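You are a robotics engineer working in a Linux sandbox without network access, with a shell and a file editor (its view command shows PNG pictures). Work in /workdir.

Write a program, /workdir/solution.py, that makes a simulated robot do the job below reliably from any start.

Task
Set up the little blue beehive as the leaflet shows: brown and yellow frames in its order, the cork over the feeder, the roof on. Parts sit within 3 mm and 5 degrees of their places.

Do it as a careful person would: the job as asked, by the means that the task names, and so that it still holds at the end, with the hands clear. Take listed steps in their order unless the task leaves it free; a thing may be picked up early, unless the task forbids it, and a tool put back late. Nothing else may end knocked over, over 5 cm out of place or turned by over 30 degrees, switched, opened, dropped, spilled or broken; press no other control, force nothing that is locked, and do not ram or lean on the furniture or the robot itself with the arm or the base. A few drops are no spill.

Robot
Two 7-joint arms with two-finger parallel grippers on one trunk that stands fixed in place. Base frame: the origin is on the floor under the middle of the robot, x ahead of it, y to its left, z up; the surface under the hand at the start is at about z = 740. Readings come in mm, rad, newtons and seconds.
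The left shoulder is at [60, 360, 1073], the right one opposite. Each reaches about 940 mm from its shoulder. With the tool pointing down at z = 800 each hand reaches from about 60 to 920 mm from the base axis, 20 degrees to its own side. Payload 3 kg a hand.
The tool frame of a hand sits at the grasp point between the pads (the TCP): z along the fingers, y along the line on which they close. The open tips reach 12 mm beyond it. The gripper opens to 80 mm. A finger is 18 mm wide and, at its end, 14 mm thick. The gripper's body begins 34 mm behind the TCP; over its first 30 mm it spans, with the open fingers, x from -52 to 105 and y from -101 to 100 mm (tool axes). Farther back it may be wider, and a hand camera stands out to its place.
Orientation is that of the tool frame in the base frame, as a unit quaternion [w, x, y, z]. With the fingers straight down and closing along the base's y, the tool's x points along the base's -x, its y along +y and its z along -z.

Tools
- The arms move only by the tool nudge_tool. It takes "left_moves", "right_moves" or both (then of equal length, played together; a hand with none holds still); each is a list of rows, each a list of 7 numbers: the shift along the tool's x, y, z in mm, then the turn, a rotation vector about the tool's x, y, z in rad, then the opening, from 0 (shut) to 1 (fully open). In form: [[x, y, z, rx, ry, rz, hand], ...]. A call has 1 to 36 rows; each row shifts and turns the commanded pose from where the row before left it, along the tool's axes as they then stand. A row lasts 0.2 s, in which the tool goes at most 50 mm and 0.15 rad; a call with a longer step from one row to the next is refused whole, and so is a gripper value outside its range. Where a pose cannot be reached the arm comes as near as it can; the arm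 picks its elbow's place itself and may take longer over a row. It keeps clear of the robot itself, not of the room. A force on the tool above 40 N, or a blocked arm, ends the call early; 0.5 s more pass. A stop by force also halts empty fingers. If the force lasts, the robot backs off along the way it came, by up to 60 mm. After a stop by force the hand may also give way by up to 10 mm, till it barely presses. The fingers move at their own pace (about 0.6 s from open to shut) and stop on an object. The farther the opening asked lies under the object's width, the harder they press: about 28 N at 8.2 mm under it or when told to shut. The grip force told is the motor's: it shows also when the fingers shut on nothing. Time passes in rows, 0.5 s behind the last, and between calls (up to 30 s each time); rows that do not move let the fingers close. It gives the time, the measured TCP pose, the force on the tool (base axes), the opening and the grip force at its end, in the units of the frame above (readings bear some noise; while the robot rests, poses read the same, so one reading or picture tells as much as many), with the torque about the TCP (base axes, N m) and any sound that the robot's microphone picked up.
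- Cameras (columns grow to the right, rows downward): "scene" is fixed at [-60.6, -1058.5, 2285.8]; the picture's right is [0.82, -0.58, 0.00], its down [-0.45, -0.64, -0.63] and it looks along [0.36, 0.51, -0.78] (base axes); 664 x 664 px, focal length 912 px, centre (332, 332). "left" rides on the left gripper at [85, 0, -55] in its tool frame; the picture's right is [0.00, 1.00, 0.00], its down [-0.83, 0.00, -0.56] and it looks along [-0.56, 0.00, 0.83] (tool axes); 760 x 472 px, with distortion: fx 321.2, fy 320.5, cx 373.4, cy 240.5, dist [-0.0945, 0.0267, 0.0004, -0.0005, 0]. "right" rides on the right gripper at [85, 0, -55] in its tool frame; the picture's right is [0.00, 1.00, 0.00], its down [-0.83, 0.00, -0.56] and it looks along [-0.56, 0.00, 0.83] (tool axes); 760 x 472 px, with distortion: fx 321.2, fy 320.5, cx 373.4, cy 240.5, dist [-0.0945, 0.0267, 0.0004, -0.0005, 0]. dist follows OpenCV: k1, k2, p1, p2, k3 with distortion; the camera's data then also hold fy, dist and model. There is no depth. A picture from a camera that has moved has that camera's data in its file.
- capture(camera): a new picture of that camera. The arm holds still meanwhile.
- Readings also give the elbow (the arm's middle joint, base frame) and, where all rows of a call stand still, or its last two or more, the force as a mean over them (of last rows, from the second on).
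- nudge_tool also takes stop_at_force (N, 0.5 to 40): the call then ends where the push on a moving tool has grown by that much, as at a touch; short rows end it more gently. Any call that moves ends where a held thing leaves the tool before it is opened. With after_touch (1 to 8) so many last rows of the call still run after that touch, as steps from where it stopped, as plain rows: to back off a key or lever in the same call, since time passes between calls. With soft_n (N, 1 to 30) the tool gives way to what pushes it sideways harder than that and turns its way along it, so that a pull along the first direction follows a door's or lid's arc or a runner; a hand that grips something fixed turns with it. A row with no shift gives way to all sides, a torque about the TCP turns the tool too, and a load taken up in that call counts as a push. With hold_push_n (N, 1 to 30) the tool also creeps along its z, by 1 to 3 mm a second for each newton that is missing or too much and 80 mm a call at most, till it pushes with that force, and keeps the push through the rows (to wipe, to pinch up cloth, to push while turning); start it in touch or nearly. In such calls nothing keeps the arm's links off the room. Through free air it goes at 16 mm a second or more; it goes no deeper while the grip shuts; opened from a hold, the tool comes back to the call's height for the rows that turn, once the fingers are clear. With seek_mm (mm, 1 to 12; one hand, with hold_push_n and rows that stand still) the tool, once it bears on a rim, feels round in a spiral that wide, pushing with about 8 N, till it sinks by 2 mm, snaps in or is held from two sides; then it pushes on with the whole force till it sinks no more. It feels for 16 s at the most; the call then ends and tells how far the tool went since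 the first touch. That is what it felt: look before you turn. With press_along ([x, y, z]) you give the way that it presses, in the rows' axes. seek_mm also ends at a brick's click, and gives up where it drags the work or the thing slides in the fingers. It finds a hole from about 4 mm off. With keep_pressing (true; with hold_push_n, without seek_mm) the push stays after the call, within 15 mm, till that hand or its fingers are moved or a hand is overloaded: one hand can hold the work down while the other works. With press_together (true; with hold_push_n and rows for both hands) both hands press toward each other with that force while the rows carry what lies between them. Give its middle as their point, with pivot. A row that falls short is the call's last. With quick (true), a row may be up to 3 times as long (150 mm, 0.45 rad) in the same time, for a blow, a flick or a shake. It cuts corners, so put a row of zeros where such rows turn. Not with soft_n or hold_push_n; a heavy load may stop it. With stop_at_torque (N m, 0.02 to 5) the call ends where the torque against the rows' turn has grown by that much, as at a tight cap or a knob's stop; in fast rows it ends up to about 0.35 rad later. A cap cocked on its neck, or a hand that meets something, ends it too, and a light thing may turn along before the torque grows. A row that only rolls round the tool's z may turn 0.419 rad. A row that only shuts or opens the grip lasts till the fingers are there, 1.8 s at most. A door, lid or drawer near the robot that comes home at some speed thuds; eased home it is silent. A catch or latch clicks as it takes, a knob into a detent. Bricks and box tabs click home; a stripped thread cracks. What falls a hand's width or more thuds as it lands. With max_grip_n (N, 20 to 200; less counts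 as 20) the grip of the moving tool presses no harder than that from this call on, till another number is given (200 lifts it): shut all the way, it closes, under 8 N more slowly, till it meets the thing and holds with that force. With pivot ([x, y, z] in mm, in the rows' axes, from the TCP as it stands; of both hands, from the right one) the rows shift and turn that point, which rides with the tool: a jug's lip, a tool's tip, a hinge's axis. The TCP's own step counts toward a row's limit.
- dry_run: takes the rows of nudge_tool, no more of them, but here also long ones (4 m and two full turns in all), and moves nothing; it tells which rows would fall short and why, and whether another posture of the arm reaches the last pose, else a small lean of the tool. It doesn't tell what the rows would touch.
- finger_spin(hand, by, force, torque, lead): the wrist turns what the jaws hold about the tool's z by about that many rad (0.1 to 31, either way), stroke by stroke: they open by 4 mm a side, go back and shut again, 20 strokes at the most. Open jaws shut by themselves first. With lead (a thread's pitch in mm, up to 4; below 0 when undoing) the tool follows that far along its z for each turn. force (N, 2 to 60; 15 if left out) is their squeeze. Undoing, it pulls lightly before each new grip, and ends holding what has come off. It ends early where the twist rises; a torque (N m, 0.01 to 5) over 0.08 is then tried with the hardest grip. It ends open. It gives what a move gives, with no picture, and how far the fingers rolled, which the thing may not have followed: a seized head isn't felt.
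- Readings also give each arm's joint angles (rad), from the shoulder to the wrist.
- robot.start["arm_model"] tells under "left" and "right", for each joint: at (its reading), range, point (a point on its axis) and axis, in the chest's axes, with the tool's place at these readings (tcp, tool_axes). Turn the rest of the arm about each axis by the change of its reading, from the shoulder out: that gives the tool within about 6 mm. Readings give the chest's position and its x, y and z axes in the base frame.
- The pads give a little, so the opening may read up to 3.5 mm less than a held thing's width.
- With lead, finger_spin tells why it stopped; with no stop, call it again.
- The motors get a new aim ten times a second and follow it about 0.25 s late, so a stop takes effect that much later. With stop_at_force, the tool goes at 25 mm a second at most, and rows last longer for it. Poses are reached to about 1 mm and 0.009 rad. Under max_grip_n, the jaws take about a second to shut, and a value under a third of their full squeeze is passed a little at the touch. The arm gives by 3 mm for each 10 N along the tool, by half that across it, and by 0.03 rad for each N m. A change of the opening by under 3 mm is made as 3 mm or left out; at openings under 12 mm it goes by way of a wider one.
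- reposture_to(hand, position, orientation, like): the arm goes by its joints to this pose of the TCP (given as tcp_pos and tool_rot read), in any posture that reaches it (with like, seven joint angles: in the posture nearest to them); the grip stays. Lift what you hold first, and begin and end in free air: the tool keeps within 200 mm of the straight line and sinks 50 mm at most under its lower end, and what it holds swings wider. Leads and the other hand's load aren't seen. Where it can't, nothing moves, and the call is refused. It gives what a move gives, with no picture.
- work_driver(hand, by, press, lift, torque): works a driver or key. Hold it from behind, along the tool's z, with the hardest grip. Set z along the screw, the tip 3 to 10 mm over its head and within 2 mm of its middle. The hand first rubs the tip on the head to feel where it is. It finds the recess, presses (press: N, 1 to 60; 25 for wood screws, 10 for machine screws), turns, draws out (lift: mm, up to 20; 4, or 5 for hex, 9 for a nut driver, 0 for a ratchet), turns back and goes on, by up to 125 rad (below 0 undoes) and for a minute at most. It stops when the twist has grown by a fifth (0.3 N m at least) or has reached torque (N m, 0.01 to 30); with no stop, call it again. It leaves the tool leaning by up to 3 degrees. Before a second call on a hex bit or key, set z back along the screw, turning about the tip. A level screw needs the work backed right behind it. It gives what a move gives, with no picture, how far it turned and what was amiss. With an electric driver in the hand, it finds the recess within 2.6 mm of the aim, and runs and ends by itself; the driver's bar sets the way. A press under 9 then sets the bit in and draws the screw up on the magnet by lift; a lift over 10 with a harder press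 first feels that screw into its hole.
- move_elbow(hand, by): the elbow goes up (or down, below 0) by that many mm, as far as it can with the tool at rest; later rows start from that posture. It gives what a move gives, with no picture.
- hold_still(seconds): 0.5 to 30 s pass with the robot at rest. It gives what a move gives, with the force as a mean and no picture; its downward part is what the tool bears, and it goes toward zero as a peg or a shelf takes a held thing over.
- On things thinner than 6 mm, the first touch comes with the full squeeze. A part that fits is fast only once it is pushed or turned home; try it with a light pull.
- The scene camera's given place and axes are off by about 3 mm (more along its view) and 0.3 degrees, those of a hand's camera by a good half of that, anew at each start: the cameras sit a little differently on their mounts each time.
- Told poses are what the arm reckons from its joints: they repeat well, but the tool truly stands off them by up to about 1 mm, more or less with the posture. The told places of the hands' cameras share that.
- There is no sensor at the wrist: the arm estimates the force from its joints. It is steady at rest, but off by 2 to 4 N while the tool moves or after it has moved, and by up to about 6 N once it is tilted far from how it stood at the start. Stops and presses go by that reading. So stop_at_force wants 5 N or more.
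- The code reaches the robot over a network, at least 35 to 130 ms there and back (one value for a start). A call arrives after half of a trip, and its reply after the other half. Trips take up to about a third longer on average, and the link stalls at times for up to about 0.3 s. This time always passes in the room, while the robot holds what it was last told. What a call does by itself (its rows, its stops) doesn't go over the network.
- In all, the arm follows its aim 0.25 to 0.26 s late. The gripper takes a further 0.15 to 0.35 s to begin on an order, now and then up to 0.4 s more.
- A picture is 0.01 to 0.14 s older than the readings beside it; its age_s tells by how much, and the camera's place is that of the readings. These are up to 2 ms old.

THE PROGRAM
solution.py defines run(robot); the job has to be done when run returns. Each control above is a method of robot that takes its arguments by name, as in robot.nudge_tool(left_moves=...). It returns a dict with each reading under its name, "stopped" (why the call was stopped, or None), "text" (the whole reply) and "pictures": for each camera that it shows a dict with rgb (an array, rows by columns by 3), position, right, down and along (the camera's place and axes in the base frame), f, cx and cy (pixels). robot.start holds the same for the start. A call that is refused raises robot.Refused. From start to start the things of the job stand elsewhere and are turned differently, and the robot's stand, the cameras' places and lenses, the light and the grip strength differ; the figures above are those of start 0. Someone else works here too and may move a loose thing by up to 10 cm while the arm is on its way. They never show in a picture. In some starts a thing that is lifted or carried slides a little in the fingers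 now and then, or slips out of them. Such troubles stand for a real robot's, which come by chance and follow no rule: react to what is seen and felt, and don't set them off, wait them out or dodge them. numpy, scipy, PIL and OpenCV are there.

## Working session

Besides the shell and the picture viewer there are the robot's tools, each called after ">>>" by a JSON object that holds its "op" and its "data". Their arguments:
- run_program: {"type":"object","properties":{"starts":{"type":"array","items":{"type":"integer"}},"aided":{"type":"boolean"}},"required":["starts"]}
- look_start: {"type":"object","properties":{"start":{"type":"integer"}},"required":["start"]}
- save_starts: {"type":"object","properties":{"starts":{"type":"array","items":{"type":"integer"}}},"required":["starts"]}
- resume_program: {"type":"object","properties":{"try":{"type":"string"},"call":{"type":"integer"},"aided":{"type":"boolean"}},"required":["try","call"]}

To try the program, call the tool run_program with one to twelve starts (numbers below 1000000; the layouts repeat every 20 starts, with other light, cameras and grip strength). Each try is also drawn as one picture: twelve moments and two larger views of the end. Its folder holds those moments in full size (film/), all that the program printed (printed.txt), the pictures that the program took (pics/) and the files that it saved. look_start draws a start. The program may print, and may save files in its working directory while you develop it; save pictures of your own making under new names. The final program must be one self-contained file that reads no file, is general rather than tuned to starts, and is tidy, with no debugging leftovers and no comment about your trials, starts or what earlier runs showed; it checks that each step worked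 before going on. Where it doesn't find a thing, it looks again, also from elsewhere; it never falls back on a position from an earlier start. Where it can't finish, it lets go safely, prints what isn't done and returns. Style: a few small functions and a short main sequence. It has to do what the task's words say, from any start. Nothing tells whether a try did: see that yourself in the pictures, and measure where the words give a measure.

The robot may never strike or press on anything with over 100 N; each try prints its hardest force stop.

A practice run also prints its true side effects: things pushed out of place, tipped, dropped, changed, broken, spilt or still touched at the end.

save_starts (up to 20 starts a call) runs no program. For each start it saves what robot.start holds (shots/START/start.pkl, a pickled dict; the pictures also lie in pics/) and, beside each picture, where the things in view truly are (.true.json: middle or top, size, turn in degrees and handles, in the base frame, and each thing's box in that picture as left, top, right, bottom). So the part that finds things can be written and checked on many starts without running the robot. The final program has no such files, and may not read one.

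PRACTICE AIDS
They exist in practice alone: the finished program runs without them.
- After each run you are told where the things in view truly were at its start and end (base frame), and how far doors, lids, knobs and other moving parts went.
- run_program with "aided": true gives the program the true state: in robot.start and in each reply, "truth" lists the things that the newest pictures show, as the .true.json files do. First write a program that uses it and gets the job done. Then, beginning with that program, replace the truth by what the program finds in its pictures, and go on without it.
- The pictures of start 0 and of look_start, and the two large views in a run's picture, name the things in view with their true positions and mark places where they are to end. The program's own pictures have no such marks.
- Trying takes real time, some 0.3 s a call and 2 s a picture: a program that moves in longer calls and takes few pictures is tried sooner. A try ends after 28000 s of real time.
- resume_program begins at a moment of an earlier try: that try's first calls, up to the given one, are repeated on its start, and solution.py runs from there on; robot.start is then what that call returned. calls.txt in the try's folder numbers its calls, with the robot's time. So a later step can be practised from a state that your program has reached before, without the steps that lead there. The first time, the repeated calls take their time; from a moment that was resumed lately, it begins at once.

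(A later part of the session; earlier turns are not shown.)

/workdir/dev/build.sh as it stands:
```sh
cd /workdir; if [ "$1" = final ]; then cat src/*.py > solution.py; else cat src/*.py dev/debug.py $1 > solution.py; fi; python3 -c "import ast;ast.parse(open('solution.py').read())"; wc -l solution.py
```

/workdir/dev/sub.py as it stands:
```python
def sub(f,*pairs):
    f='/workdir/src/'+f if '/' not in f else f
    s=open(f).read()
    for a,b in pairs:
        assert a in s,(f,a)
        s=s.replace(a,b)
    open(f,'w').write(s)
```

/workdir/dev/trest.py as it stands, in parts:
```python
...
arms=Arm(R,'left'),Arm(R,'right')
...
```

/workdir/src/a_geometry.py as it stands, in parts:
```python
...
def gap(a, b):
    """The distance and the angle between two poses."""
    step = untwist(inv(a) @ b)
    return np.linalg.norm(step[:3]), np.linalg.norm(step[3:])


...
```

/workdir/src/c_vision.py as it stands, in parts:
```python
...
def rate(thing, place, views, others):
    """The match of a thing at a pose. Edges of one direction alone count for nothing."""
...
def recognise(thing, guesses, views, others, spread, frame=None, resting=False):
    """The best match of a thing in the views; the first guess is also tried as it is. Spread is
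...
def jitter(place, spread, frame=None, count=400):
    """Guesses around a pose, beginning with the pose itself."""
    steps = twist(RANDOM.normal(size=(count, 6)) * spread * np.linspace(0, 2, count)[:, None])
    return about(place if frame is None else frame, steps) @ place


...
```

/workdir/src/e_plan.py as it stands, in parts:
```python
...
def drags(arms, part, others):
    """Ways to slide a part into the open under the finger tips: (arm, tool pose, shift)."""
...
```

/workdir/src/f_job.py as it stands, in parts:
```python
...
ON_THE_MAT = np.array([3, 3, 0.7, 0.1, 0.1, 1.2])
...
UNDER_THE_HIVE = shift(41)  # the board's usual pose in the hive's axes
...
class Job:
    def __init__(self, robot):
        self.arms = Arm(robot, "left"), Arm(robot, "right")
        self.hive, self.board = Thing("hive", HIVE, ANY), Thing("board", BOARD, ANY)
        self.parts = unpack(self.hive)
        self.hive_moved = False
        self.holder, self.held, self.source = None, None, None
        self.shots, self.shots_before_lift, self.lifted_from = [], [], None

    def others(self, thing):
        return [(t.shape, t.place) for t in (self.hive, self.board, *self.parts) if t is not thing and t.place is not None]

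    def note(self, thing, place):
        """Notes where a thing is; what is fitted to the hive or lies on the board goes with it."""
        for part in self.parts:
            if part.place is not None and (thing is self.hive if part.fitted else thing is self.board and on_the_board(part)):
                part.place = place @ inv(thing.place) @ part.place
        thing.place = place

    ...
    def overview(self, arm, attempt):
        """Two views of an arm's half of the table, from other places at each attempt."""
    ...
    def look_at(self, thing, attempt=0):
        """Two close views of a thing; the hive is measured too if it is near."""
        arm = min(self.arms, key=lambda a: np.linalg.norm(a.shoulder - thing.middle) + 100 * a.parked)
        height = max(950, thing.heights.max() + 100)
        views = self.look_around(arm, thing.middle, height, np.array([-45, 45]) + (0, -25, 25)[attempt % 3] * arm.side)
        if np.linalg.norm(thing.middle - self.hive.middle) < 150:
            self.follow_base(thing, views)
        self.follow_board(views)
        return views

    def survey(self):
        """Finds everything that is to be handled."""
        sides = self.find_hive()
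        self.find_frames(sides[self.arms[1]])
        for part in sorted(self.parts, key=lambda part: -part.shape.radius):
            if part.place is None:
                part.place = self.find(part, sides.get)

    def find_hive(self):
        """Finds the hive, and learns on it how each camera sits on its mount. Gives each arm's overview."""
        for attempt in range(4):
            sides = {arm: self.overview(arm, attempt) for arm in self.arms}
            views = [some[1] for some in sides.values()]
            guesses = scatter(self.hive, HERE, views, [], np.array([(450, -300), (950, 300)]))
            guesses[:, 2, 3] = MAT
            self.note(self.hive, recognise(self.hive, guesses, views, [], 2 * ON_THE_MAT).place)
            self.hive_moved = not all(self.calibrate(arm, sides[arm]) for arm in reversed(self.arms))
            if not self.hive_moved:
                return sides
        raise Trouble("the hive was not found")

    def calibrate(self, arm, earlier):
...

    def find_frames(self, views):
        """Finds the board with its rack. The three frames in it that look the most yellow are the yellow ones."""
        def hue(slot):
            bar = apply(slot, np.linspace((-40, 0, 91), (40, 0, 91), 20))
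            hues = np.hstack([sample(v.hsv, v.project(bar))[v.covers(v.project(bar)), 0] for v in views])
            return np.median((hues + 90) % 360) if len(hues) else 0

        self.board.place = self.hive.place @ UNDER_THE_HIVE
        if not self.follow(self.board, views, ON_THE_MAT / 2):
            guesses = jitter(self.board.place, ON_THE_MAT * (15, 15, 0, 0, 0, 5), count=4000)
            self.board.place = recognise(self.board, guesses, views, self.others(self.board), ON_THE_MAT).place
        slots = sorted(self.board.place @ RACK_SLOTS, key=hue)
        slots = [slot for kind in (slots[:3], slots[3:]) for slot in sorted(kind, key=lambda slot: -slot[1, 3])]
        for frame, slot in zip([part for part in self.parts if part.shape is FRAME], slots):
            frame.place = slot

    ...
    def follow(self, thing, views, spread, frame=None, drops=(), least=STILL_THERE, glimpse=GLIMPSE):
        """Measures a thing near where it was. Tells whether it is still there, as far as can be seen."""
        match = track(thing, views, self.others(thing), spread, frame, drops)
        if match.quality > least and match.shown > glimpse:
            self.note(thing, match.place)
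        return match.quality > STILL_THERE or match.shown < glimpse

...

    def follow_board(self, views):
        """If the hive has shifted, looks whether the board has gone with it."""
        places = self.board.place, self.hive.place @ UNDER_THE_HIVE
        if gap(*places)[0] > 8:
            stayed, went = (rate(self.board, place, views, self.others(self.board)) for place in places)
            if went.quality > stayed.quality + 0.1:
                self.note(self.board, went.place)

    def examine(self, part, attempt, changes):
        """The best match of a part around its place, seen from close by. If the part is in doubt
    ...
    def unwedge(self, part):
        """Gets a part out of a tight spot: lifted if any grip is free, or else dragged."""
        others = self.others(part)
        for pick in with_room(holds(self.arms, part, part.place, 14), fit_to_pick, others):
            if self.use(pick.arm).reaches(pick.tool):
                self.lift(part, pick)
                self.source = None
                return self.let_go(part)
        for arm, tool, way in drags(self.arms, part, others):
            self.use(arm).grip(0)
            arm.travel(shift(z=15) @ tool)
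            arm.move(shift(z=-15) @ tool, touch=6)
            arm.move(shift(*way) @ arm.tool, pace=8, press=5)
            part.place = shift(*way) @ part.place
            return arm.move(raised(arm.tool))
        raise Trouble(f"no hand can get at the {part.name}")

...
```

```bash
cd /workdir/dev; cp -r ../src src_016b; python3 - <<'E'
from sub import sub
sub('f_job.py',
('''        self.follow_board(views)
''',''),
('''    def follow_board(self, views):
        """If the hive has shifted, looks whether the board has gone with it."""
        places = self.board.place, self.hive.place @ UNDER_THE_HIVE
        if gap(*places)[0] > 8:
            stayed, went = (rate(self.board, place, views, self.others(self.board)) for place in places)
            if went.quality > stayed.quality + 0.1:
                self.note(self.board, went.place)

''',''),
('''        self.find_frames(sides[self.arms[1]])
''','''        self.sort_frames(sides[self.arms[1]])
'''),
('''        """Finds the hive, and learns on it how each camera sits on its mount. Gives each arm's overview."""''',
 '''        """Finds the hive and its board, and learns how each camera sits on its mount. Gives each arm's overview."""'''),
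('''            self.hive_moved = not all(self.calibrate(arm, sides[arm]) for arm in reversed(self.arms))
            if not self.hive_moved:
                return sides
''','''            self.hive_in_doubt = not all(self.calibrate(arm, sides[arm]) for arm in reversed(self.arms))
            if not self.hive_in_doubt:
                self.find_board(sides[self.arms[1]])
                return sides
'''),
('''    def find_frames(self, views):
        """Finds the board with its rack. The three frames in it that look the most yellow are the yellow ones."""
''','''    def find_board(self, views):
        self.note(self.board, self.hive.place @ UNDER_THE_HIVE)
        if not self.follow(self.board, views, ON_THE_MAT / 2):
            guesses = jitter(self.board.place, ON_THE_MAT * (15, 15, 0, 0, 0, 5), count=4000)
            self.note(self.board, recognise(self.board, guesses, views, self.others(self.board), ON_THE_MAT).place)

    def sort_frames(self, views):
        """The three frames in the board's rack that look the most yellow are the yellow ones."""
'''),
('''        self.board.place = self.hive.place @ UNDER_THE_HIVE
        if not self.follow(self.board, views, ON_THE_MAT / 2):
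            guesses = jitter(self.board.place, ON_THE_MAT * (15, 15, 0, 0, 0, 5), count=4000)
            self.board.place = recognise(self.board, guesses, views, self.others(self.board), ON_THE_MAT).place
        slots =''','''        slots ='''),
('''        for arm, tool, way in drags(self.arms, part, others):
''','''        self.hive_in_doubt = True  # a drag can take the board along
        for arm, tool, way in drags(self.arms, part, others):
'''),
('hive_moved','hive_in_doubt'))
E
sh build.sh; cat trest.py; export OMP_NUM_THREADS=1; time timeout 560 python3 trest.py "(0,1,10,11)" | tail -40
```

```text
1402 solution.py
"plans for every part in each of its rests at a clear spot, and from its seat"
from st import *
import time
from multiprocessing import Pool
class R: start=pickle.load(open('/workdir/shots/0/start.pkl','rb'))
arms=Arm(R,'left'),Arm(R,'right')
def show(h): return f"{h.arm.name[0]}{h.cost:.0f} t{angle(h.tool[:3,2],-Z):.0f} w{h.grip.width}"
def one(k):
    _,hive,board,parts=load('014_start19',12); out=[]
    for p in parts[:k]: p.place=p.base.place@p.seat
    t=parts[k]; o=oth(t,hive,board,parts)
    for r,rest in [*enumerate(t.rests),('seat',None)]:
        res=[]
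        for yaw,y in ((10,-150),(75,150),(140,-150),(230,0)) if rest is not None else ((0,0),):
            if rest is None: t.place=t.base.place@t.seat
            else: t.place=turn(Z,yaw)@rest@shift(*-t.shape.middle); t.place=shift(410,y,TABLE-t.heights.min())@t.place
            p=next(plans(arms,t,t.place,o),None); res.append(show(p.pick)+'>'+show(p.put)+('R' if p.relay else '') if p else 'NONE')
        out.append(f'{t.name} {r}: '+' | '.join(res))
    return '\n'.join(out)
with Pool(2) as p: print('\n'.join(p.map(one,eval(sys.argv[1]),1)))
feeder 0: r0 t0 w3>r0 t0 w3 | r0 t0 w3>r0 t0 w3 | r0 t0 w3>r0 t0 w3 | r0 t0 w3>r0 t0 w3
feeder 1: l4 t15 w73.5>r1 t7 w3R | l4 t15 w73.5>r1 t7 w3R | l4 t15 w73.5>r1 t7 w3R | l4 t15 w73.5>r1 t7 w3R
feeder 2: r4 t15 w44>l0 t0 w3R | l11 t55 w3>l6 t35 w3 | r7 t55 w3>r6 t35 w3 | l6 t55 w3>l6 t35 w3
feeder 3: l5 t30 w44>r2 t14 w3R | l5 t30 w44>r2 t14 w3R | l5 t30 w44>r2 t14 w3R | l5 t30 w44>r2 t14 w3R
feeder seat: r1 t0 w3>r0 t0 w3
feeder lid 0: r0 t0 w12>r0 t0 w12 | l0 t0 w12>l0 t0 w12 | r0 t0 w12>r0 t0 w12 | r0 t0 w12>r0 t0 w12
feeder lid 1: r5 t23 w44>l0 t0 w12R | r4 t23 w44>l0 t0 w12R | r5 t23 w44>l0 t0 w12R | l4 t23 w44>r0 t0 w12R
feeder lid 2: r19 t41 w6.5>l1 t10 w12R | l19 t41 w6.5>r1 t10 w12R | r19 t41 w6.5>l1 t10 w12R | l19 t41 w6.5>r1 t10 w12R
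feeder lid seat: r0 t0 w12>r0 t0 w12
cork 0: r0 t0 w34>r0 t0 w34 | r0 t0 w34>r0 t0 w34 | r0 t0 w34>r0 t0 w34 | r0 t0 w34>r0 t0 w34
cork 1: r1 t15 w34>l0 t0 w34R | r1 t15 w34>l0 t0 w34R | r1 t15 w34>l0 t0 w34R | l1 t15 w34>r0 t0 w34R
cork 2: l6 t45 w34>r0 t0 w34R | l6 t45 w34>r0 t0 w34R | r6 t45 w34>l0 t0 w34R | l6 t45 w34>r0 t0 w34R
cork seat: r4 t0 w34>r0 t0 w34
queen cell plug 0: r0 t0 w25>r0 t0 w25 | r0 t0 w25>r0 t0 w25 | r0 t0 w25>r0 t0 w25 | r0 t0 w25>r0 t0 w25
queen cell plug 1: r4 t8 w15>l0 t0 w25R | r4 t8 w15>l0 t0 w25R | r4 t8 w15>l0 t0 w25R | l4 t8 w15>r0 t0 w25R
queen cell plug 2: l5 t45 w15>r0 t0 w25R | l5 t45 w15>r0 t0 w25R | r5 t45 w15>l0 t0 w25R | l5 t45 w15>r0 t0 w25R
queen cell plug seat: r4 t0 w25>r0 t0 w25
real	0m31.945s
user	0m54.974s
sys	0m0.156s
```

>>> {"op": "run_program", "data": {"starts": [40,41,42,43,44,45,46,47,48,49], "aided": false}}

```text
start 40: the program ran to its end; ended at 910 s after 417 calls; force stops 0; side effects: none; picture: runs/017_start40/film.png
truly, at the start (base frame, mm): yellow foundation frame middle [795.0, -425.0, 803.0], turned -90.0 degrees; brown comb frame middle [795.0, -305.0, 803.0], turned -90.0 degrees; yellow foundation frame middle [795.0, -465.0, 803.0], turned -90.0 degrees; brown comb frame middle [795.0, -345.0, 803.0], turned -90.0 degrees; brown comb frame middle [795.0, -385.0, 803.0], turned -90.0 degrees; yellow foundation frame middle [795.0, -505.0, 803.0], turned -90.0 degrees; hive feeder middle [526.0, -324.0, 783.0], turned -101.0 degrees; feeder lid middle [551.0, -568.0, 760.0], turned 162.0 degrees; entrance gate middle [683.0, -442.0, 773.0], turned 15.0 degrees; crown board middle [594.0, 313.0, 767.0], turned 127.0 degrees; queen cell plug middle [550.0, -490.0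, 763.0], turned 83.0 degrees; cork bung middle [532.0, -420.0, 752.0], turned 65.0 degrees; hive roof middle [832.0, 230.0, 784.0], turned -90.0 degrees; hive body middle [687.0, -90.0, 818.0], turned -90.0 degrees
truly, at the end (base frame, mm): entrance gate middle [624.0, -87.0, 810.0], turned -90.0 degrees; hive roof middle [707.0, -87.0, 898.0], turned -90.0 degrees
The hive is set up.

start 41: the program ran to its end; ended at 1135 s after 486 calls; force stops 0; side effects: none; picture: runs/017_start41/film.png
truly, at the start (base frame, mm): yellow foundation frame middle [745.0, -325.0, 803.0], turned -90.0 degrees; brown comb frame middle [745.0, -205.0, 803.0], turned -90.0 degrees; yellow foundation frame middle [745.0, -365.0, 803.0], turned -90.0 degrees; brown comb frame middle [745.0, -245.0, 803.0], turned -90.0 degrees; brown comb frame middle [745.0, -285.0, 803.0], turned -90.0 degrees; yellow foundation frame middle [745.0, -405.0, 803.0], turned -90.0 degrees; hive feeder middle [541.0, -234.0, 789.0], turned -177.0 degrees; feeder lid middle [491.0, -6.0, 753.0], turned -178.0 degrees; entrance gate middle [615.0, -195.0, 757.0], turned 13.0 degrees; crown board middle [517.0, 352.0, 767.0], turned 57.0 degrees; queen cell plug middle [513.0, -355.0, 763.0], turned -175.0 degrees; cork bung middle [565.0, -415.0, 764.0], turned -90.0 degrees; hive roof middle [764.0, 390.0, 784.0], turned -90.0 degrees; hive body middle [637.0, 10.0, 818.0], turned -90.0 degrees
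truly, at the end (base frame, mm): entrance gate middle [573.0, 12.0, 810.0], turned -90.0 degrees; hive roof middle [656.0, 11.0, 898.0], turned -90.0 degrees
Setback: the brown frame did not come up with the fingers.
Setback: the left arm stopped short (stopped in row 4 (left hand): the held thing left the tool; the commanded pose is now the measured one).
The hive is set up.

start 42: the program ran to its end; ended at 781 s after 388 calls; force stops 0; side effects: none; picture: runs/017_start42/film.png
truly, at the start (base frame, mm): yellow foundation frame middle [845.0, -325.0, 803.0], turned -90.0 degrees; brown comb frame middle [845.0, -205.0, 803.0], turned -90.0 degrees; yellow foundation frame middle [845.0, -365.0, 803.0], turned -90.0 degrees; brown comb frame middle [845.0, -245.0, 803.0], turned -90.0 degrees; brown comb frame middle [845.0, -285.0, 803.0], turned -90.0 degrees; yellow foundation frame middle [845.0, -405.0, 803.0], turned -90.0 degrees; hive feeder middle [639.0, -220.0, 789.0], turned -180.0 degrees; feeder lid middle [567.0, -122.0, 753.0], turned 106.0 degrees; entrance gate middle [552.0, -227.0, 745.0], turned -133.0 degrees; crown board middle [633.0, 316.0, 767.0], turned -120.0 degrees; queen cell plug middle [583.0, -428.0, 763.0], turned -76.0 degrees; cork bung middle [680.0, -423.0, 764.0], turned -16.0 degrees; hive roof middle [882.0, 330.0, 784.0], turned -90.0 degrees; hive body middle [737.0, 10.0, 818.0], turned -90.0 degrees
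truly, at the end (base frame, mm): entrance gate middle [674.0, 13.0, 810.0], turned -90.0 degrees; hive roof middle [756.0, 11.0, 898.0], turned -90.0 degrees
The hive is set up.

start 43: the program ran to its end; ended at 1513 s after 614 calls; force stops 0; side effects: none; picture: runs/017_start43/film.png
truly, at the start (base frame, mm): yellow foundation frame middle [745.0, -325.0, 803.0], turned -90.0 degrees; brown comb frame middle [745.0, -205.0, 803.0], turned -90.0 degrees; yellow foundation frame middle [745.0, -365.0, 803.0], turned -90.0 degrees; brown comb frame middle [745.0, -245.0, 803.0], turned -90.0 degrees; brown comb frame middle [745.0, -285.0, 803.0], turned -90.0 degrees; yellow foundation frame middle [745.0, -405.0, 803.0], turned -90.0 degrees; hive feeder middle [595.0, -190.0, 789.0], turned -90.0 degrees; feeder lid middle [479.0, -165.0, 756.0], turned 145.0 degrees; entrance gate middle [470.0, -306.0, 745.0], turned -34.0 degrees; crown board middle [551.0, 331.0, 767.0], turned -61.0 degrees; queen cell plug middle [527.0, -387.0, 765.0], turned -89.0 degrees; cork bung middle [570.0, -417.0, 764.0], turned -84.0 degrees; hive roof middle [782.0, 330.0, 784.0], turned -90.0 degrees; hive body middle [637.0, 10.0, 818.0], turned -90.0 degrees; hive parts board middle [695.0, 10.0, 793.0], turned -90.0 degrees; hive leaflet middle [990.0, 245.0, 873.0], turned -92.0 degrees
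truly, at the end (base frame, mm): entrance gate middle [574.0, 12.0, 810.0], turned -90.0 degrees; hive roof middle [657.0, 10.0, 898.0], turned -90.0 degrees
Setback: the brown frame did not come up with the fingers.
Setback: the yellow frame did not come up with the fingers.
Setback: the left arm stopped short (stopped in row 11 (left hand): the held thing left the tool; the commanded pose is now the measured one).
Setback: the crown board did not come up with the fingers.
The hive is set up.

start 44: the program ran to its end; ended at 800 s after 392 calls; force stops 0; side effects: none; picture: runs/017_start44/film.png
truly, at the start (base frame, mm): yellow foundation frame middle [795.0, -275.0, 803.0], turned -90.0 degrees; brown comb frame middle [795.0, -155.0, 803.0], turned -90.0 degrees; yellow foundation frame middle [795.0, -315.0, 803.0], turned -90.0 degrees; brown comb frame middle [795.0, -195.0, 803.0], turned -90.0 degrees; brown comb frame middle [795.0, -235.0, 803.0], turned -90.0 degrees; yellow foundation frame middle [795.0, -355.0, 803.0], turned -90.0 degrees; hive feeder middle [642.0, -114.0, 789.0], turned 89.0 degrees; feeder lid middle [578.0, -200.0, 765.0], turned 112.0 degrees; entrance gate middle [585.0, -461.0, 745.0], turned 13.0 degrees; crown board middle [556.0, 377.0, 765.0], turned -96.0 degrees; queen cell plug middle [586.0, -328.0, 775.0], turned -113.0 degrees; cork bung middle [523.0, -341.0, 752.0], turned -160.0 degrees; hive roof middle [832.0, 380.0, 784.0], turned -90.0 degrees; hive body middle [687.0, 60.0, 818.0], turned -90.0 degrees; hive parts board middle [745.0, 60.0, 793.0], turned -90.0 degrees
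truly, at the end (base frame, mm): entrance gate middle [623.0, 60.0, 810.0], turned -90.0 degrees; hive roof middle [705.0, 62.0, 898.0], turned -90.0 degrees
The hive is set up.

start 45: the program ran to its end; ended at 876 s after 414 calls; force stops 0; side effects: none; picture: runs/017_start45/film.png
truly, at the start (base frame, mm): yellow foundation frame middle [745.0, -325.0, 803.0], turned -90.0 degrees; brown comb frame middle [745.0, -205.0, 803.0], turned -90.0 degrees; yellow foundation frame middle [745.0, -365.0, 803.0], turned -90.0 degrees; brown comb frame middle [745.0, -245.0, 803.0], turned -90.0 degrees; brown comb frame middle [745.0, -285.0, 803.0], turned -90.0 degrees; yellow foundation frame middle [745.0, -405.0, 803.0], turned -90.0 degrees; hive feeder middle [480.0, -48.0, 784.0], turned 122.0 degrees; feeder lid middle [580.0, -175.0, 765.0], turned -100.0 degrees; entrance gate middle [592.0, -453.0, 753.0], turned -174.0 degrees; crown board middle [512.0, 330.0, 766.0], turned -161.0 degrees; queen cell plug middle [531.0, -388.0, 775.0], turned 32.0 degrees; cork bung middle [474.0, -438.0, 752.0], turned -91.0 degrees; hive roof middle [782.0, 330.0, 784.0], turned -90.0 degrees; hive body middle [637.0, 10.0, 818.0], turned -90.0 degrees
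truly, at the end (base frame, mm): entrance gate middle [573.0, 11.0, 810.0], turned -90.0 degrees; hive roof middle [655.0, 11.0, 898.0], turned -90.0 degrees
Setback: the entrance gate is not where it was.
Setback: the entrance gate is not where it was.
The hive is set up.

start 46: the program ran to its end; ended at 880 s after 422 calls; force stops 0; side effects: none; picture: runs/017_start46/film.png
truly, at the start (base frame, mm): yellow foundation frame middle [795.0, -375.0, 803.0], turned -90.0 degrees; brown comb frame middle [795.0, -255.0, 803.0], turned -90.0 degrees; yellow foundation frame middle [795.0, -415.0, 803.0], turned -90.0 degrees; brown comb frame middle [795.0, -295.0, 803.0], turned -90.0 degrees; brown comb frame middle [795.0, -335.0, 803.0], turned -90.0 degrees; yellow foundation frame middle [795.0, -455.0, 803.0], turned -90.0 degrees; hive feeder middle [683.0, -236.0, 789.0], turned 4.0 degrees; feeder lid middle [549.0, -320.0, 761.0], turned 110.0 degrees; entrance gate middle [695.0, -343.0, 763.0], turned -63.0 degrees; crown board middle [589.0, 219.0, 767.0], turned -14.0 degrees; queen cell plug middle [526.0, -388.0, 763.0], turned 138.0 degrees; cork bung middle [599.0, -441.0, 764.0], turned 167.0 degrees; hive roof middle [832.0, 280.0, 784.0], turned -90.0 degrees; hive body middle [687.0, -40.0, 818.0], turned -90.0 degrees
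truly, at the end (base frame, mm): entrance gate middle [623.0, -40.0, 810.0], turned -90.0 degrees; hive roof middle [705.0, -40.0, 898.0], turned -90.0 degrees
The hive is set up.

start 47: the program ran to its end; ended at 816 s after 396 calls; force stops 0; side effects: none; picture: runs/017_start47/film.png
truly, at the start (base frame, mm): yellow foundation frame middle [745.0, -225.0, 803.0], turned -90.0 degrees; brown comb frame middle [745.0, -105.0, 803.0], turned -90.0 degrees; yellow foundation frame middle [745.0, -265.0, 803.0], turned -90.0 degrees; brown comb frame middle [745.0, -145.0, 803.0], turned -90.0 degrees; brown comb frame middle [745.0, -185.0, 803.0], turned -90.0 degrees; yellow foundation frame middle [745.0, -305.0, 803.0], turned -90.0 degrees; hive feeder middle [629.0, -116.0, 789.0], turned 150.0 degrees; feeder lid middle [467.0, -153.0, 753.0], turned -83.0 degrees; entrance gate middle [624.0, -275.0, 797.0], turned -90.0 degrees; crown board middle [517.0, 415.0, 767.0], turned -95.0 degrees; queen cell plug middle [496.0, -319.0, 763.0], turned -133.0 degrees; cork bung middle [559.0, -297.0, 764.0], turned -25.0 degrees; hive roof middle [782.0, 430.0, 784.0], turned -90.0 degrees; hive body middle [637.0, 110.0, 818.0], turned -90.0 degrees; hive parts board middle [695.0, 110.0, 793.0], turned -90.0 degrees
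truly, at the end (base frame, mm): entrance gate middle [574.0, 111.0, 810.0], turned -90.0 degrees; hive roof middle [655.0, 112.0, 898.0], turned -90.0 degrees
truly, parts that move: yellow gift box front wall turns from 90 (shut) to 0 (open) degrees: -0 at the start, -0 to -0 on the way, -0 at the end
The hive is set up.

start 48: the program ran to its end; ended at 1118 s after 476 calls; force stops 0; side effects: none; picture: runs/017_start48/film.png
truly, at the start (base frame, mm): yellow foundation frame middle [845.0, -325.0, 803.0], turned -90.0 degrees; brown comb frame middle [845.0, -205.0, 803.0], turned -90.0 degrees; yellow foundation frame middle [845.0, -365.0, 803.0], turned -90.0 degrees; brown comb frame middle [845.0, -245.0, 803.0], turned -90.0 degrees; brown comb frame middle [845.0, -285.0, 803.0], turned -90.0 degrees; yellow foundation frame middle [845.0, -405.0, 803.0], turned -90.0 degrees; hive feeder middle [579.0, -199.0, 777.0], turned 165.0 degrees; feeder lid middle [699.0, -281.0, 765.0], turned 76.0 degrees; entrance gate middle [644.0, -433.0, 757.0], turned 27.0 degrees; crown board middle [643.0, 309.0, 767.0], turned 119.0 degrees; queen cell plug middle [691.0, -376.0, 775.0], turned -170.0 degrees; cork bung middle [576.0, -351.0, 752.0], turned -168.0 degrees; hive roof middle [882.0, 330.0, 784.0], turned -90.0 degrees; hive body middle [737.0, 10.0, 818.0], turned -90.0 degrees
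truly, at the end (base frame, mm): entrance gate middle [673.0, 10.0, 810.0], turned -90.0 degrees; hive roof middle [755.0, 9.0, 898.0], turned -90.0 degrees
truly, parts that move: yellow gift box front wall turns from 90 (shut) to 0 (open) degrees: -0 at the start, -0 to -0 on the way, -0 at the end
Setback: the feeder is not where it was.
Setback: the brown frame did not come up with the fingers.
Setback: the yellow frame has slipped out of the fingers.
The hive is set up.

start 49: the program ran to its end; ended at 813 s after 392 calls; force stops 0; side effects: none; picture: runs/017_start49/film.png
truly, at the start (base frame, mm): yellow foundation frame middle [745.0, -275.0, 803.0], turned -90.0 degrees; brown comb frame middle [745.0, -155.0, 803.0], turned -90.0 degrees; yellow foundation frame middle [745.0, -315.0, 803.0], turned -90.0 degrees; brown comb frame middle [745.0, -195.0, 803.0], turned -90.0 degrees; brown comb frame middle [745.0, -235.0, 803.0], turned -90.0 degrees; yellow foundation frame middle [745.0, -355.0, 803.0], turned -90.0 degrees; hive feeder middle [479.0, -125.0, 784.0], turned -64.0 degrees; feeder lid middle [625.0, -420.0, 762.0], turned 67.0 degrees; entrance gate middle [516.0, -208.0, 753.0], turned 90.0 degrees; crown board middle [521.0, 432.0, 767.0], turned -57.0 degrees; queen cell plug middle [492.0, -362.0, 763.0], turned -139.0 degrees; cork bung middle [479.0, -303.0, 752.0], turned -31.0 degrees; hive roof middle [782.0, 380.0, 784.0], turned -90.0 degrees; hive body middle [637.0, 60.0, 818.0], turned -90.0 degrees; hive parts board middle [695.0, 60.0, 793.0], turned -90.0 degrees
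truly, at the end (base frame, mm): entrance gate middle [573.0, 61.0, 810.0], turned -90.0 degrees; hive roof middle [654.0, 60.0, 898.0], turned -90.0 degrees
truly, parts that move: yellow gift box right front ear turns from 90 (shut) to 0 (open) degrees: -0 at the start, -0 to -0 on the way, -0 at the end; yellow gift box front wall turns from 90 (shut) to 0 (open) degrees: -0 at the start, -0 to -0 on the way, -0 at the end
The hive is set up.
```

```bash
cd /workdir/dev; cp -r ../src src_017; for s in 40 41 42 43 44 45 46 47 48 49; do echo "== $s $(grep -c Traceback ../runs/017_start$s/log.txt) $(tail -1 ../runs/017_start$s/log.txt)"; grep -E "SITS" ../runs/017_start$s/log.txt | sed -E 's/^ *[0-9]+s #[0-9]+ //' | awk '{print}' | cut -c1-140 | grep -vE "xxxx" | head -20; done | head -170; ls ../runs/017_start40 | grep -v '^v' 
```

```text
== 40 0 1120s #417 END 13 MB 655 cpu 192
v18 SITS feeder  q0.70/921 [ 706.1 -185.7  804.9] tilt 0  [ 0.1 -0.1  0.3  0.1 -0.1  0.1]
v26 SITS feeder lid  q0.71/1496 [ 706.1 -184.8  849. ] tilt 0  [ 0.1  0.8  0.1 -0.1 -0.   0.1]
v34 SITS brown frame  q0.42/855 [706.2 -21.7 823.9] tilt 0  [-0.2  0.1 -0.1  0.2 -0.  -0.3]
v42 SITS brown frame  q0.42/906 [706.3 -83.6 824. ] tilt 0  [ 0.  -0.  -0.   0.1 -0.   0. ]
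v50 SITS brown frame  q0.43/869 [ 706.4 -114.4  823.9] tilt 0  [ 0.2 -0.5 -0.   0.   0.  -0. ]
v58 SITS yellow frame  q0.56/585 [707.3  10.1 824.5] tilt 0  [ 0.8  0.2  0.7  0.4  0.1 -0.1]
v66 SITS yellow frame  q0.55/599 [707.3 -52.  824.5] tilt 1  [ 0.9  0.3  0.5  0.5  0.1 -0.2]
v74 SITS yellow frame  q0.56/681 [ 706.3 -144.3  824. ] tilt 0  [-0.2 -1.   0.  -0.2 -0.1 -0.1]
v93 SITS entrance gate  q0.51/658 [625.1 -87.9 810.2] tilt 0  [ 0.3  0.1  0.  -0.2 -0.4 -0. ]
v103 SITS crown board  q0.59/2844 [704.3 -88.8 886.2] tilt 0  [-0.8 -0.2  0.6 -0.   0.  -0.1]
v111 SITS cork  q0.47/481 [ 705.9 -178.7  883.9] tilt 0  [-0.  -0.1 -0.   0.4  0.1 -0.1]
v119 SITS queen cell plug  q0.56/353 [706.3 -65.3 873. ] tilt 1  [ 0.2  0.5  0.  -0.6  0.3  0. ]
v129 SITS roof  q0.47/1725 [706.2 -88.5 897.3] tilt 0  [ 0.6 -0.   0.2  0.   0.  -0.1]
== 41 0 1407s #486 END 13 MB 657 cpu 326
v18 SITS feeder  q0.65/884 [655.3 -84.3 804.9] tilt 0  [ 0.2  0.4  0.2 -0.2 -0.1  0. ]
v26 SITS feeder lid  q0.62/1492 [655.3 -83.  849.2] tilt 0  [ 0.2  1.3  0.4 -0.1 -0.1 -0. ]
v34 SITS brown frame  q0.43/820 [654.9  79.5 823.8] tilt 0  [ 0.1  0.2 -0.  -0.2 -0.1 -0.1]
v52 SITS brown frame  q0.43/839 [655.1  17.5 824. ] tilt 0  [ 0.3  0.2  0.1 -0.1 -0.1 -0.1]
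v60 SITS brown frame  q0.46/853 [655.3 -14.1 823.9] tilt 0  [ 0.1 -0.4 -0.   0.1  0.   0. ]
v68 SITS yellow frame  q0.52/550 [655.2 110.4 824. ] tilt 0  [-0.3 -0.1  0.  -0.1  0.  -0.2]
v76 SITS yellow frame  q0.50/557 [655.3  48.6 823.8] tilt 0  [ 0.1  0.3  0.   0.1 -0.   0.1]
v84 SITS yellow frame  q0.43/606 [655.5 -44.2 823.7] tilt 0  [ 0.1 -1.  -0.1 -0.2  0.  -0. ]
v106 SITS entrance gate  q0.41/602 [573.5  11.4 809.8] tilt 1  [ 0.1  0.1 -0.2  0.1 -0.9 -0.1]
v116 SITS crown board  q0.50/2751 [655.6  11.7 885.7] tilt 0  [ 0.1  0.1  0.1  0.  -0.  -0.1]
v124 SITS cork  q0.46/467 [655.3 -78.9 883.8] tilt 1  [ 0.1 -0.6  0.1  1.1 -0.3  0.2]
v132 SITS queen cell plug  q0.54/355 [655.2  34.4 873.1] tilt 1  [-0.   0.5  0.  -0.6 -0.3 -0. ]
v154 SITS roof  q0.49/1746 [655.7  11.8 896.7] tilt 0  [ 0.1 -0.1 -0.2 -0.  -0.   0. ]
== 42 0  943s #388 END 13 MB 217 cpu 140
v18 SITS feeder  q0.69/857 [755.6 -84.5 804.9] tilt 0  [-0.1  0.5  0.2 -0.  -0.1  0.1]
v26 SITS feeder lid  q0.68/1498 [755.7 -82.7 849.2] tilt 0  [ 0.2  1.5  0.3 -0.1 -0.1  0.1]
v34 SITS brown frame  q0.42/835 [756.2  79.1 824.1] tilt 0  [ 0.4  0.2  0.1  0.   0.  -0.1]
v42 SITS brown frame  q0.44/855 [755.9  17.1 824. ] tilt 0  [-0.  -0.  -0.   0.1 -0.  -0.2]
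v50 SITS brown frame  q0.43/843 [756.1 -14.2 824.2] tilt 0  [ 0.1 -0.2  0.1  0.1  0.  -0.1]
v58 SITS yellow frame  q0.51/432 [756.4 110.  824.1] tilt 0  [ 0.6  0.2  0.1 -0.1 -0.  -0.1]
v66 SITS yellow frame  q0.59/563 [756.9  48.6 824.4] tilt 1  [0.8 0.6 0.4 0.5 0.1 0. ]
v74 SITS yellow frame  q0.48/632 [756.2 -44.3 824.3] tilt 0  [ 0.1 -0.9  0.2 -0.3  0.1 -0.1]
v84 SITS entrance gate  q0.39/646 [674.1  11.5 810. ] tilt 1  [ 0.2  0.4 -0.  -0.2 -0.6 -0. ]
v94 SITS crown board  q0.59/2758 [756.   10.2 886.2] tilt 0  [ 0.3 -0.6  0.6 -0.  -0.1 -0. ]
v102 SITS cork  q0.52/497 [756.8 -79.5 883.8] tilt 0  [-0.3 -0.3 -0.1  0.1  0.1 -0. ]
v110 SITS queen cell plug  q0.58/355 [757.3  32.3 873. ] tilt 0  [ 0.3  0.  -0.   0.1  0.4  0.1]
v120 SITS roof  q0.45/1728 [756.3  10.8 897.3] tilt 0  [ 0.3 -0.1  0.   0.  -0.  -0.1]
== 43 0 1907s #614 END 13 MB 658 cpu 555
v20 SITS feeder  q0.63/856 [656.3 -84.5 804.8] tilt 0  [ 0.1  0.6  0.1 -0.3 -0.1  0.3]
v28 SITS feeder lid  q0.46/1666 [655.6 -84.8 849.2] tilt 0  [ 0.4 -0.7  0.4  0.1  0.   0.1]
v36 SITS brown frame  q0.41/841 [655.9  78.9 824. ] tilt 0  [-0.   0.2  0.1 -0.  -0.  -0.1]
v44 SITS brown frame  q0.42/852 [656.1  16.6 823.9] tilt 0  [-0.  -0.   0.   0.1 -0.1 -0.1]
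v62 SITS brown frame  q0.40/843 [656.  -14.2 824. ] tilt 0  [ 0.1 -0.1  0.1  0.  -0.1 -0.1]
v70 SITS yellow frame  q0.46/544 [655.9 110.  823.9] tilt 0  [ 0.2  0.  -0.  -0.2 -0.   0.1]
v88 SITS yellow frame  q0.53/577 [656.8  47.2 824.4] tilt 1  [0.7 0.  0.5 0.5 0.2 0.1]
v96 SITS yellow frame  q0.47/639 [656.4 -45.2 824. ] tilt 0  [ 0.  -1.1  0.2 -0.1  0.1 -0.2]
v130 SITS entrance gate  q0.43/610 [574.9  11.1 810.2] tilt 0  [ 0.3  0.3  0.  -0.3 -0.3 -0.1]
v152 SITS crown board  q0.66/2860 [656.3  10.6 886.5] tilt 0  [ 0.2 -0.6  0.8 -0.  -0.   0. ]
v160 SITS cork  q0.44/501 [656.8 -79.8 884.1] tilt 0  [-0.2 -0.   0.   0.4 -0.3 -0. ]
v188 SITS queen cell plug  q0.55/356 [656.8  31.8 873. ] tilt 0  [ 0.3 -0.2 -0.   0.   0.1  0.1]
v198 SITS roof  q0.46/1744 [657.1  10.5 897.5] tilt 0  [ 0.6 -0.2  0.3  0.  -0.  -0.1]
== 44 0  999s #392 END 13 MB 218 cpu 138
v18 SITS feeder  q0.73/875 [705.3 -35.1 804.8] tilt 0  [ 0.2  0.   0.2  0.  -0.1 -0.2]
v26 SITS feeder lid  q0.75/1451 [705.5 -34.5 848.8] tilt 0  [ 0.2  0.7  0.2 -0.  -0.   0.1]
v34 SITS brown frame  q0.44/905 [705.2 128.9 823.7] tilt 0  [-0.2  0.4 -0.2 -0.2  0.   0. ]
v42 SITS brown frame  q0.48/856 [704.9  66.5 824.1] tilt 0  [-0.3  0.   0.3  0.1 -0.1 -0.1]
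v50 SITS brown frame  q0.47/860 [705.   35.7 824. ] tilt 0  [-0.1 -0.   0.2 -0.  -0.1  0.2]
v58 SITS yellow frame  q0.44/590 [705.5 159.4 823.9] tilt 0  [-0.1  0.2  0.1 -0.   0.   0. ]
v66 SITS yellow frame  q0.56/560 [705.2  97.7 823.9] tilt 0  [-0.2  0.1  0.2 -0.1  0.  -0.1]
v74 SITS yellow frame  q0.60/621 [704.9   4.5 823.8] tilt 0  [-0.3  0.   0.1  0.2 -0.1 -0.1]
v84 SITS entrance gate  q0.44/653 [624.4  59.5 810.5] tilt 1  [ 0.4  0.3  0.   0.1 -0.4  0. ]
v94 SITS crown board  q0.55/2762 [705.9  58.9 886.6] tilt 0  [ 0.3 -0.4  0.5 -0.  -0.   0.1]
v102 SITS cork  q0.53/501 [706.  -30.9 884. ] tilt 0  [ 0.2 -0.1 -0.1 -0.  -0.2  0. ]
v110 SITS queen cell plug  q0.51/338 [705.8  82.2 873. ] tilt 1  [ 1.1 -0.7  0.  -1.4 -0.5 -0.1]
v120 SITS roof  q0.45/1724 [705.9  60.2 897.6] tilt 0  [ 0.2  0.3  0.  -0.   0.   0. ]
== 45 0 1074s #414 END 13 MB 218 cpu 157
v18 SITS feeder  q0.69/863 [655.  -84.  805.5] tilt 0  [ 0.   0.1  0.1  0.  -0.1  0.1]
v26 SITS feeder lid  q0.71/1492 [655.  -82.8 849.4] tilt 0  [ 0.6  1.   0.2  0.  -0.   0.1]
v34 SITS brown frame  q0.42/835 [654.9  80.  824.5] tilt 0  [-0.1  0.4  0.2 -0.1 -0.1 -0.1]
v42 SITS brown frame  q0.43/852 [655.   18.1 824.3] tilt 0  [-0.1  0.1  0.  -0.  -0.  -0.1]
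v50 SITS brown frame  q0.40/859 [655.  -12.8 824.1] tilt 0  [ 0.1 -0.3  0.1  0.  -0.1 -0.3]
v58 SITS yellow frame  q0.47/563 [655.1 111.2 824.3] tilt 0  [ 0.   0.3  0.1  0.  -0.  -0.1]
v66 SITS yellow frame  q0.52/562 [655.2  49.8 824.2] tilt 0  [ 0.3  0.4  0.   0.  -0.  -0.1]
v74 SITS yellow frame  q0.52/626 [655.6 -43.1 824.3] tilt 0  [ 0.5 -0.2  0.2 -0.   0.2 -0.1]
v90 SITS entrance gate  q0.49/602 [573.   11.4 810. ] tilt 1  [ 0.2  0.  -0.   0.  -0.7 -0. ]
v100 SITS crown board  q0.64/2858 [655.6  11.2 886.4] tilt 0  [ 0.4 -0.3  0.7 -0.  -0.   0. ]
v108 SITS cork  q0.54/436 [655.3 -78.4 883.9] tilt 1  [ 0.2  0.1 -0.1  0.2 -1.1  0.1]
v116 SITS queen cell plug  q0.52/355 [655.4  34.6 872.9] tilt 1  [ 0.1  0.6  0.  -0.5  0.2  0. ]
v126 SITS roof  q0.46/1712 [655.2  11.7 897.2] tilt 0  [-0.3 -0.  -0.1  0.  -0.  -0. ]
== 46 0 1084s #422 END 13 MB 216 cpu 162
v18 SITS feeder  q0.70/828 [ 705.8 -134.8  804.9] tilt 0  [ 0.1  0.4  0.2 -0.  -0.1  0. ]
v26 SITS feeder lid  q0.67/1490 [ 705.3 -133.5  849.1] tilt 0  [ 0.   1.1  0.2 -0.1 -0.1 -0.1]
v34 SITS brown frame  q0.42/859 [705.6  29.  824.1] tilt 0  [ 0.3  0.4  0.   0.  -0.1 -0.2]
v42 SITS brown frame  q0.43/869 [705.6 -33.1 824.1] tilt 0  [ 0.   0.2  0.1  0.1 -0.  -0.1]
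v50 SITS brown frame  q0.43/866 [705.4 -64.3 824.1] tilt 0  [-0.  -0.1  0.1  0.1 -0.1  0.1]
v58 SITS yellow frame  q0.50/559 [705.8  59.4 824. ] tilt 0  [ 0.3 -0.1  0.1  0.2  0.  -0. ]
v66 SITS yellow frame  q0.52/580 [705.9  -2.4 824.1] tilt 0  [ 0.4 -0.2  0.2  0.2  0.  -0. ]
v74 SITS yellow frame  q0.49/633 [706.1 -95.2 824. ] tilt 0  [ 0.5  0.   0.   0.1  0.1 -0.1]
v96 SITS entrance gate  q0.48/600 [623.1 -40.3 809.8] tilt 1  [-0.6 -0.4 -0.2 -0.  -0.6  0. ]
v106 SITS crown board  q0.64/2881 [705.5 -40.5 886.5] tilt 0  [-0.  -0.4  0.9  0.  -0.   0.1]
v114 SITS cork  q0.47/494 [ 705.5 -130.6  884. ] tilt 0  [-0.1 -0.  -0.   0.4  0.  -0. ]
v122 SITS queen cell plug  q0.56/359 [705.5 -18.2 873. ] tilt 0  [ 0.3  0.5 -0.1 -0.2 -0.2  0. ]
v132 SITS roof  q0.49/1745 [705.5 -39.6 897. ] tilt 0  [ 0.   0.2 -0.   0.  -0.   0. ]
== 47 0  998s #396 END 13 MB 218 cpu 142
v18 SITS feeder  q0.70/879 [655.8  16.1 804.8] tilt 0  [-0.1  0.4  0.3 -0.1 -0.  -0.1]
v26 SITS feeder lid  q0.67/1669 [655.6  15.9 849.2] tilt 0  [ 0.4 -0.7  0.2  0.  -0.1 -0.1]
v34 SITS brown frame  q0.42/924 [655.7 179.9 823.8] tilt 0  [ 0.2  0.1 -0.3 -0.2 -0.2 -0.1]
v42 SITS brown frame  q0.39/858 [655.5 117.3 823.8] tilt 0  [ 0.  -0.4 -0.1 -0.  -0.1 -0.1]
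v50 SITS brown frame  q0.39/783 [655.4  86.4 824.1] tilt 0  [-0.5  0.1  0.2  0.  -0.   0. ]
v60 SITS yellow frame  q0.44/578 [656.4 210.5 823.8] tilt 0  [ 0.6  0.1 -0.  -0.1  0.1 -0.1]
v68 SITS yellow frame  q0.46/641 [656.5 149.1 824.5] tilt 1  [ 0.6 -0.9  0.5 -1.3  0.1  0.1]
v76 SITS yellow frame  q0.53/628 [656.2  55.5 824.2] tilt 0  [ 0.5 -0.6  0.3  0.1  0.1 -0.1]
v86 SITS entrance gate  q0.44/653 [574.6 111.4 810.1] tilt 0  [ 0.3 -0.3 -0.1 -0.  -0.4 -0.1]
v96 SITS crown board  q0.59/2738 [656.2 111.5 886.6] tilt 0  [ 0.2 -0.   0.8 -0.  -0.   0.1]
v104 SITS cork  q0.46/495 [656.7  21.2 883.8] tilt 0  [ 0.1 -0.2  0.   0.3 -0.  -0. ]
v112 SITS queen cell plug  q0.52/344 [656.5 133.6 872.8] tilt 1  [ 0.3  0.3 -0.1  0.4 -0.3 -0.1]
v122 SITS roof  q0.41/1714 [655.6 111.9 897.2] tilt 0  [-0.4  0.2 -0.1 -0.  -0.   0.1]
== 48 0 1382s #476 END 13 MB 658 cpu 317
v23 SITS feeder  q0.71/862 [754.3 -84.6 804.8] tilt 0  [-0.4  0.4  0.3 -0.1 -0.1 -0.2]
v40 SITS feeder lid  q0.73/1497 [754.4 -83.7 848.8] tilt 0  [ 0.2  0.5  0.  -0.1 -0.1  0. ]
v48 SITS brown frame  q0.49/789 [755.2  79.2 824. ] tilt 0  [ 0.5  0.2  0.2 -0.3  0.1 -0.2]
v56 SITS brown frame  q0.46/860 [754.9  17.3 823.9] tilt 0  [ 0.2  0.3  0.1 -0.2  0.  -0.1]
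v74 SITS brown frame  q0.47/858 [754.8 -14.  823.8] tilt 0  [ 0.2 -0.1 -0.   0.   0.  -0.1]
v91 SITS yellow frame  q0.44/569 [755.  110.2 824.6] tilt 0  [-0.1 -0.1  0.6 -0.5 -0.1 -0.3]
v99 SITS yellow frame  q0.62/560 [754.9  47.6 823.9] tilt 0  [ 0.2 -0.4  0.1  0.1  0.  -0.1]
v107 SITS yellow frame  q0.62/687 [755.8 -44.5 824. ] tilt 1  [ 1.   1.   0.2  0.7 -0.  -0.3]
v117 SITS entrance gate  q0.43/647 [673.6  10.1 810.1] tilt 1  [ 0.3 -0.3 -0.1 -0.  -0.5 -0. ]
v127 SITS crown board  q0.55/2736 [754.9  10.7 886.4] tilt 0  [-0.   0.4  0.6  0.  -0.   0.2]
v135 SITS cork  q0.53/491 [755.1 -79.3 883.8] tilt 0  [ 0.1 -0.1 -0.  -0.4 -0.   0. ]
v143 SITS queen cell plug  q0.57/355 [754.6  31.7 872.9] tilt 0  [ 0.1  0.1 -0.   0.1  0.2  0.3]
v153 SITS roof  q0.41/1720 [755.1  10.3 897.6] tilt 0  [ 0.2 -0.5  0.3 -0.1 -0.   0. ]
== 49 0  960s #392 END 13 MB 218 cpu 138
v18 SITS feeder  q0.69/875 [654.7 -35.7 804.9] tilt 0  [ 0.1 -0.2  0.3  0.3  0.   0. ]
v26 SITS feeder lid  q0.71/1435 [654.8 -35.5 849.1] tilt 0  [ 0.3  0.2  0.2 -0.  -0.1  0.3]
v34 SITS brown frame  q0.39/816 [652.6 128.7 823.6] tilt 0  [-0.5 -0.2 -0.4 -0.3 -0.3  0.3]
v42 SITS brown frame  q0.45/830 [654.4  66.3 824. ] tilt 0  [ 0.  -0.  -0.   0.1 -0.1 -0.2]
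v50 SITS brown frame  q0.42/848 [654.4  35.2 824.1] tilt 0  [ 0.2 -0.3  0.1  0.1 -0.1 -0.1]
v58 SITS yellow frame  q0.51/591 [654.4 159.7 823.8] tilt 0  [ 1.2 -0.  -0.  -0.2 -0.1  0.1]
v66 SITS yellow frame  q0.57/539 [654.8  97.3 823.9] tilt 0  [ 0.1 -0.1  0.   0.1  0.1 -0. ]
v74 SITS yellow frame  q0.57/642 [655.3   5.3 824.6] tilt 1  [0.4 0.6 0.6 0.7 0.1 0.4]
v84 SITS entrance gate  q0.47/649 [571.9  60.9 809.9] tilt 1  [ 0.4 -0.  -0.   0.  -0.6  0. ]
v94 SITS crown board  q0.60/2773 [653.9  60.2 886.3] tilt 0  [ 0.3 -0.5  0.8 -0.  -0.   0.1]
v102 SITS cork  q0.51/429 [654.9 -30.6 884. ] tilt 1  [-0.2 -0.5 -0.1  0.9 -0.7 -0. ]
v110 SITS queen cell plug  q0.52/354 [655.2  82.8 872.8] tilt 1  [ 0.   0.3  0.  -0.9  0.3  0. ]
v120 SITS roof  q0.50/1730 [652.5  60.4 896.9] tilt 0  [-0.9 -0.3 -0.1  0.  -0.1 -0.1]
calls.txt
film
film.png
log.txt
pics
places.pkl
printed.txt
solution.py
state0.pkl
state1.pkl
state10.pkl
state11.pkl
state12.pkl
state2.pkl
state3.pkl
state4.pkl
state5.pkl
state6.pkl
state7.pkl
state8.pkl
state9.pkl
```

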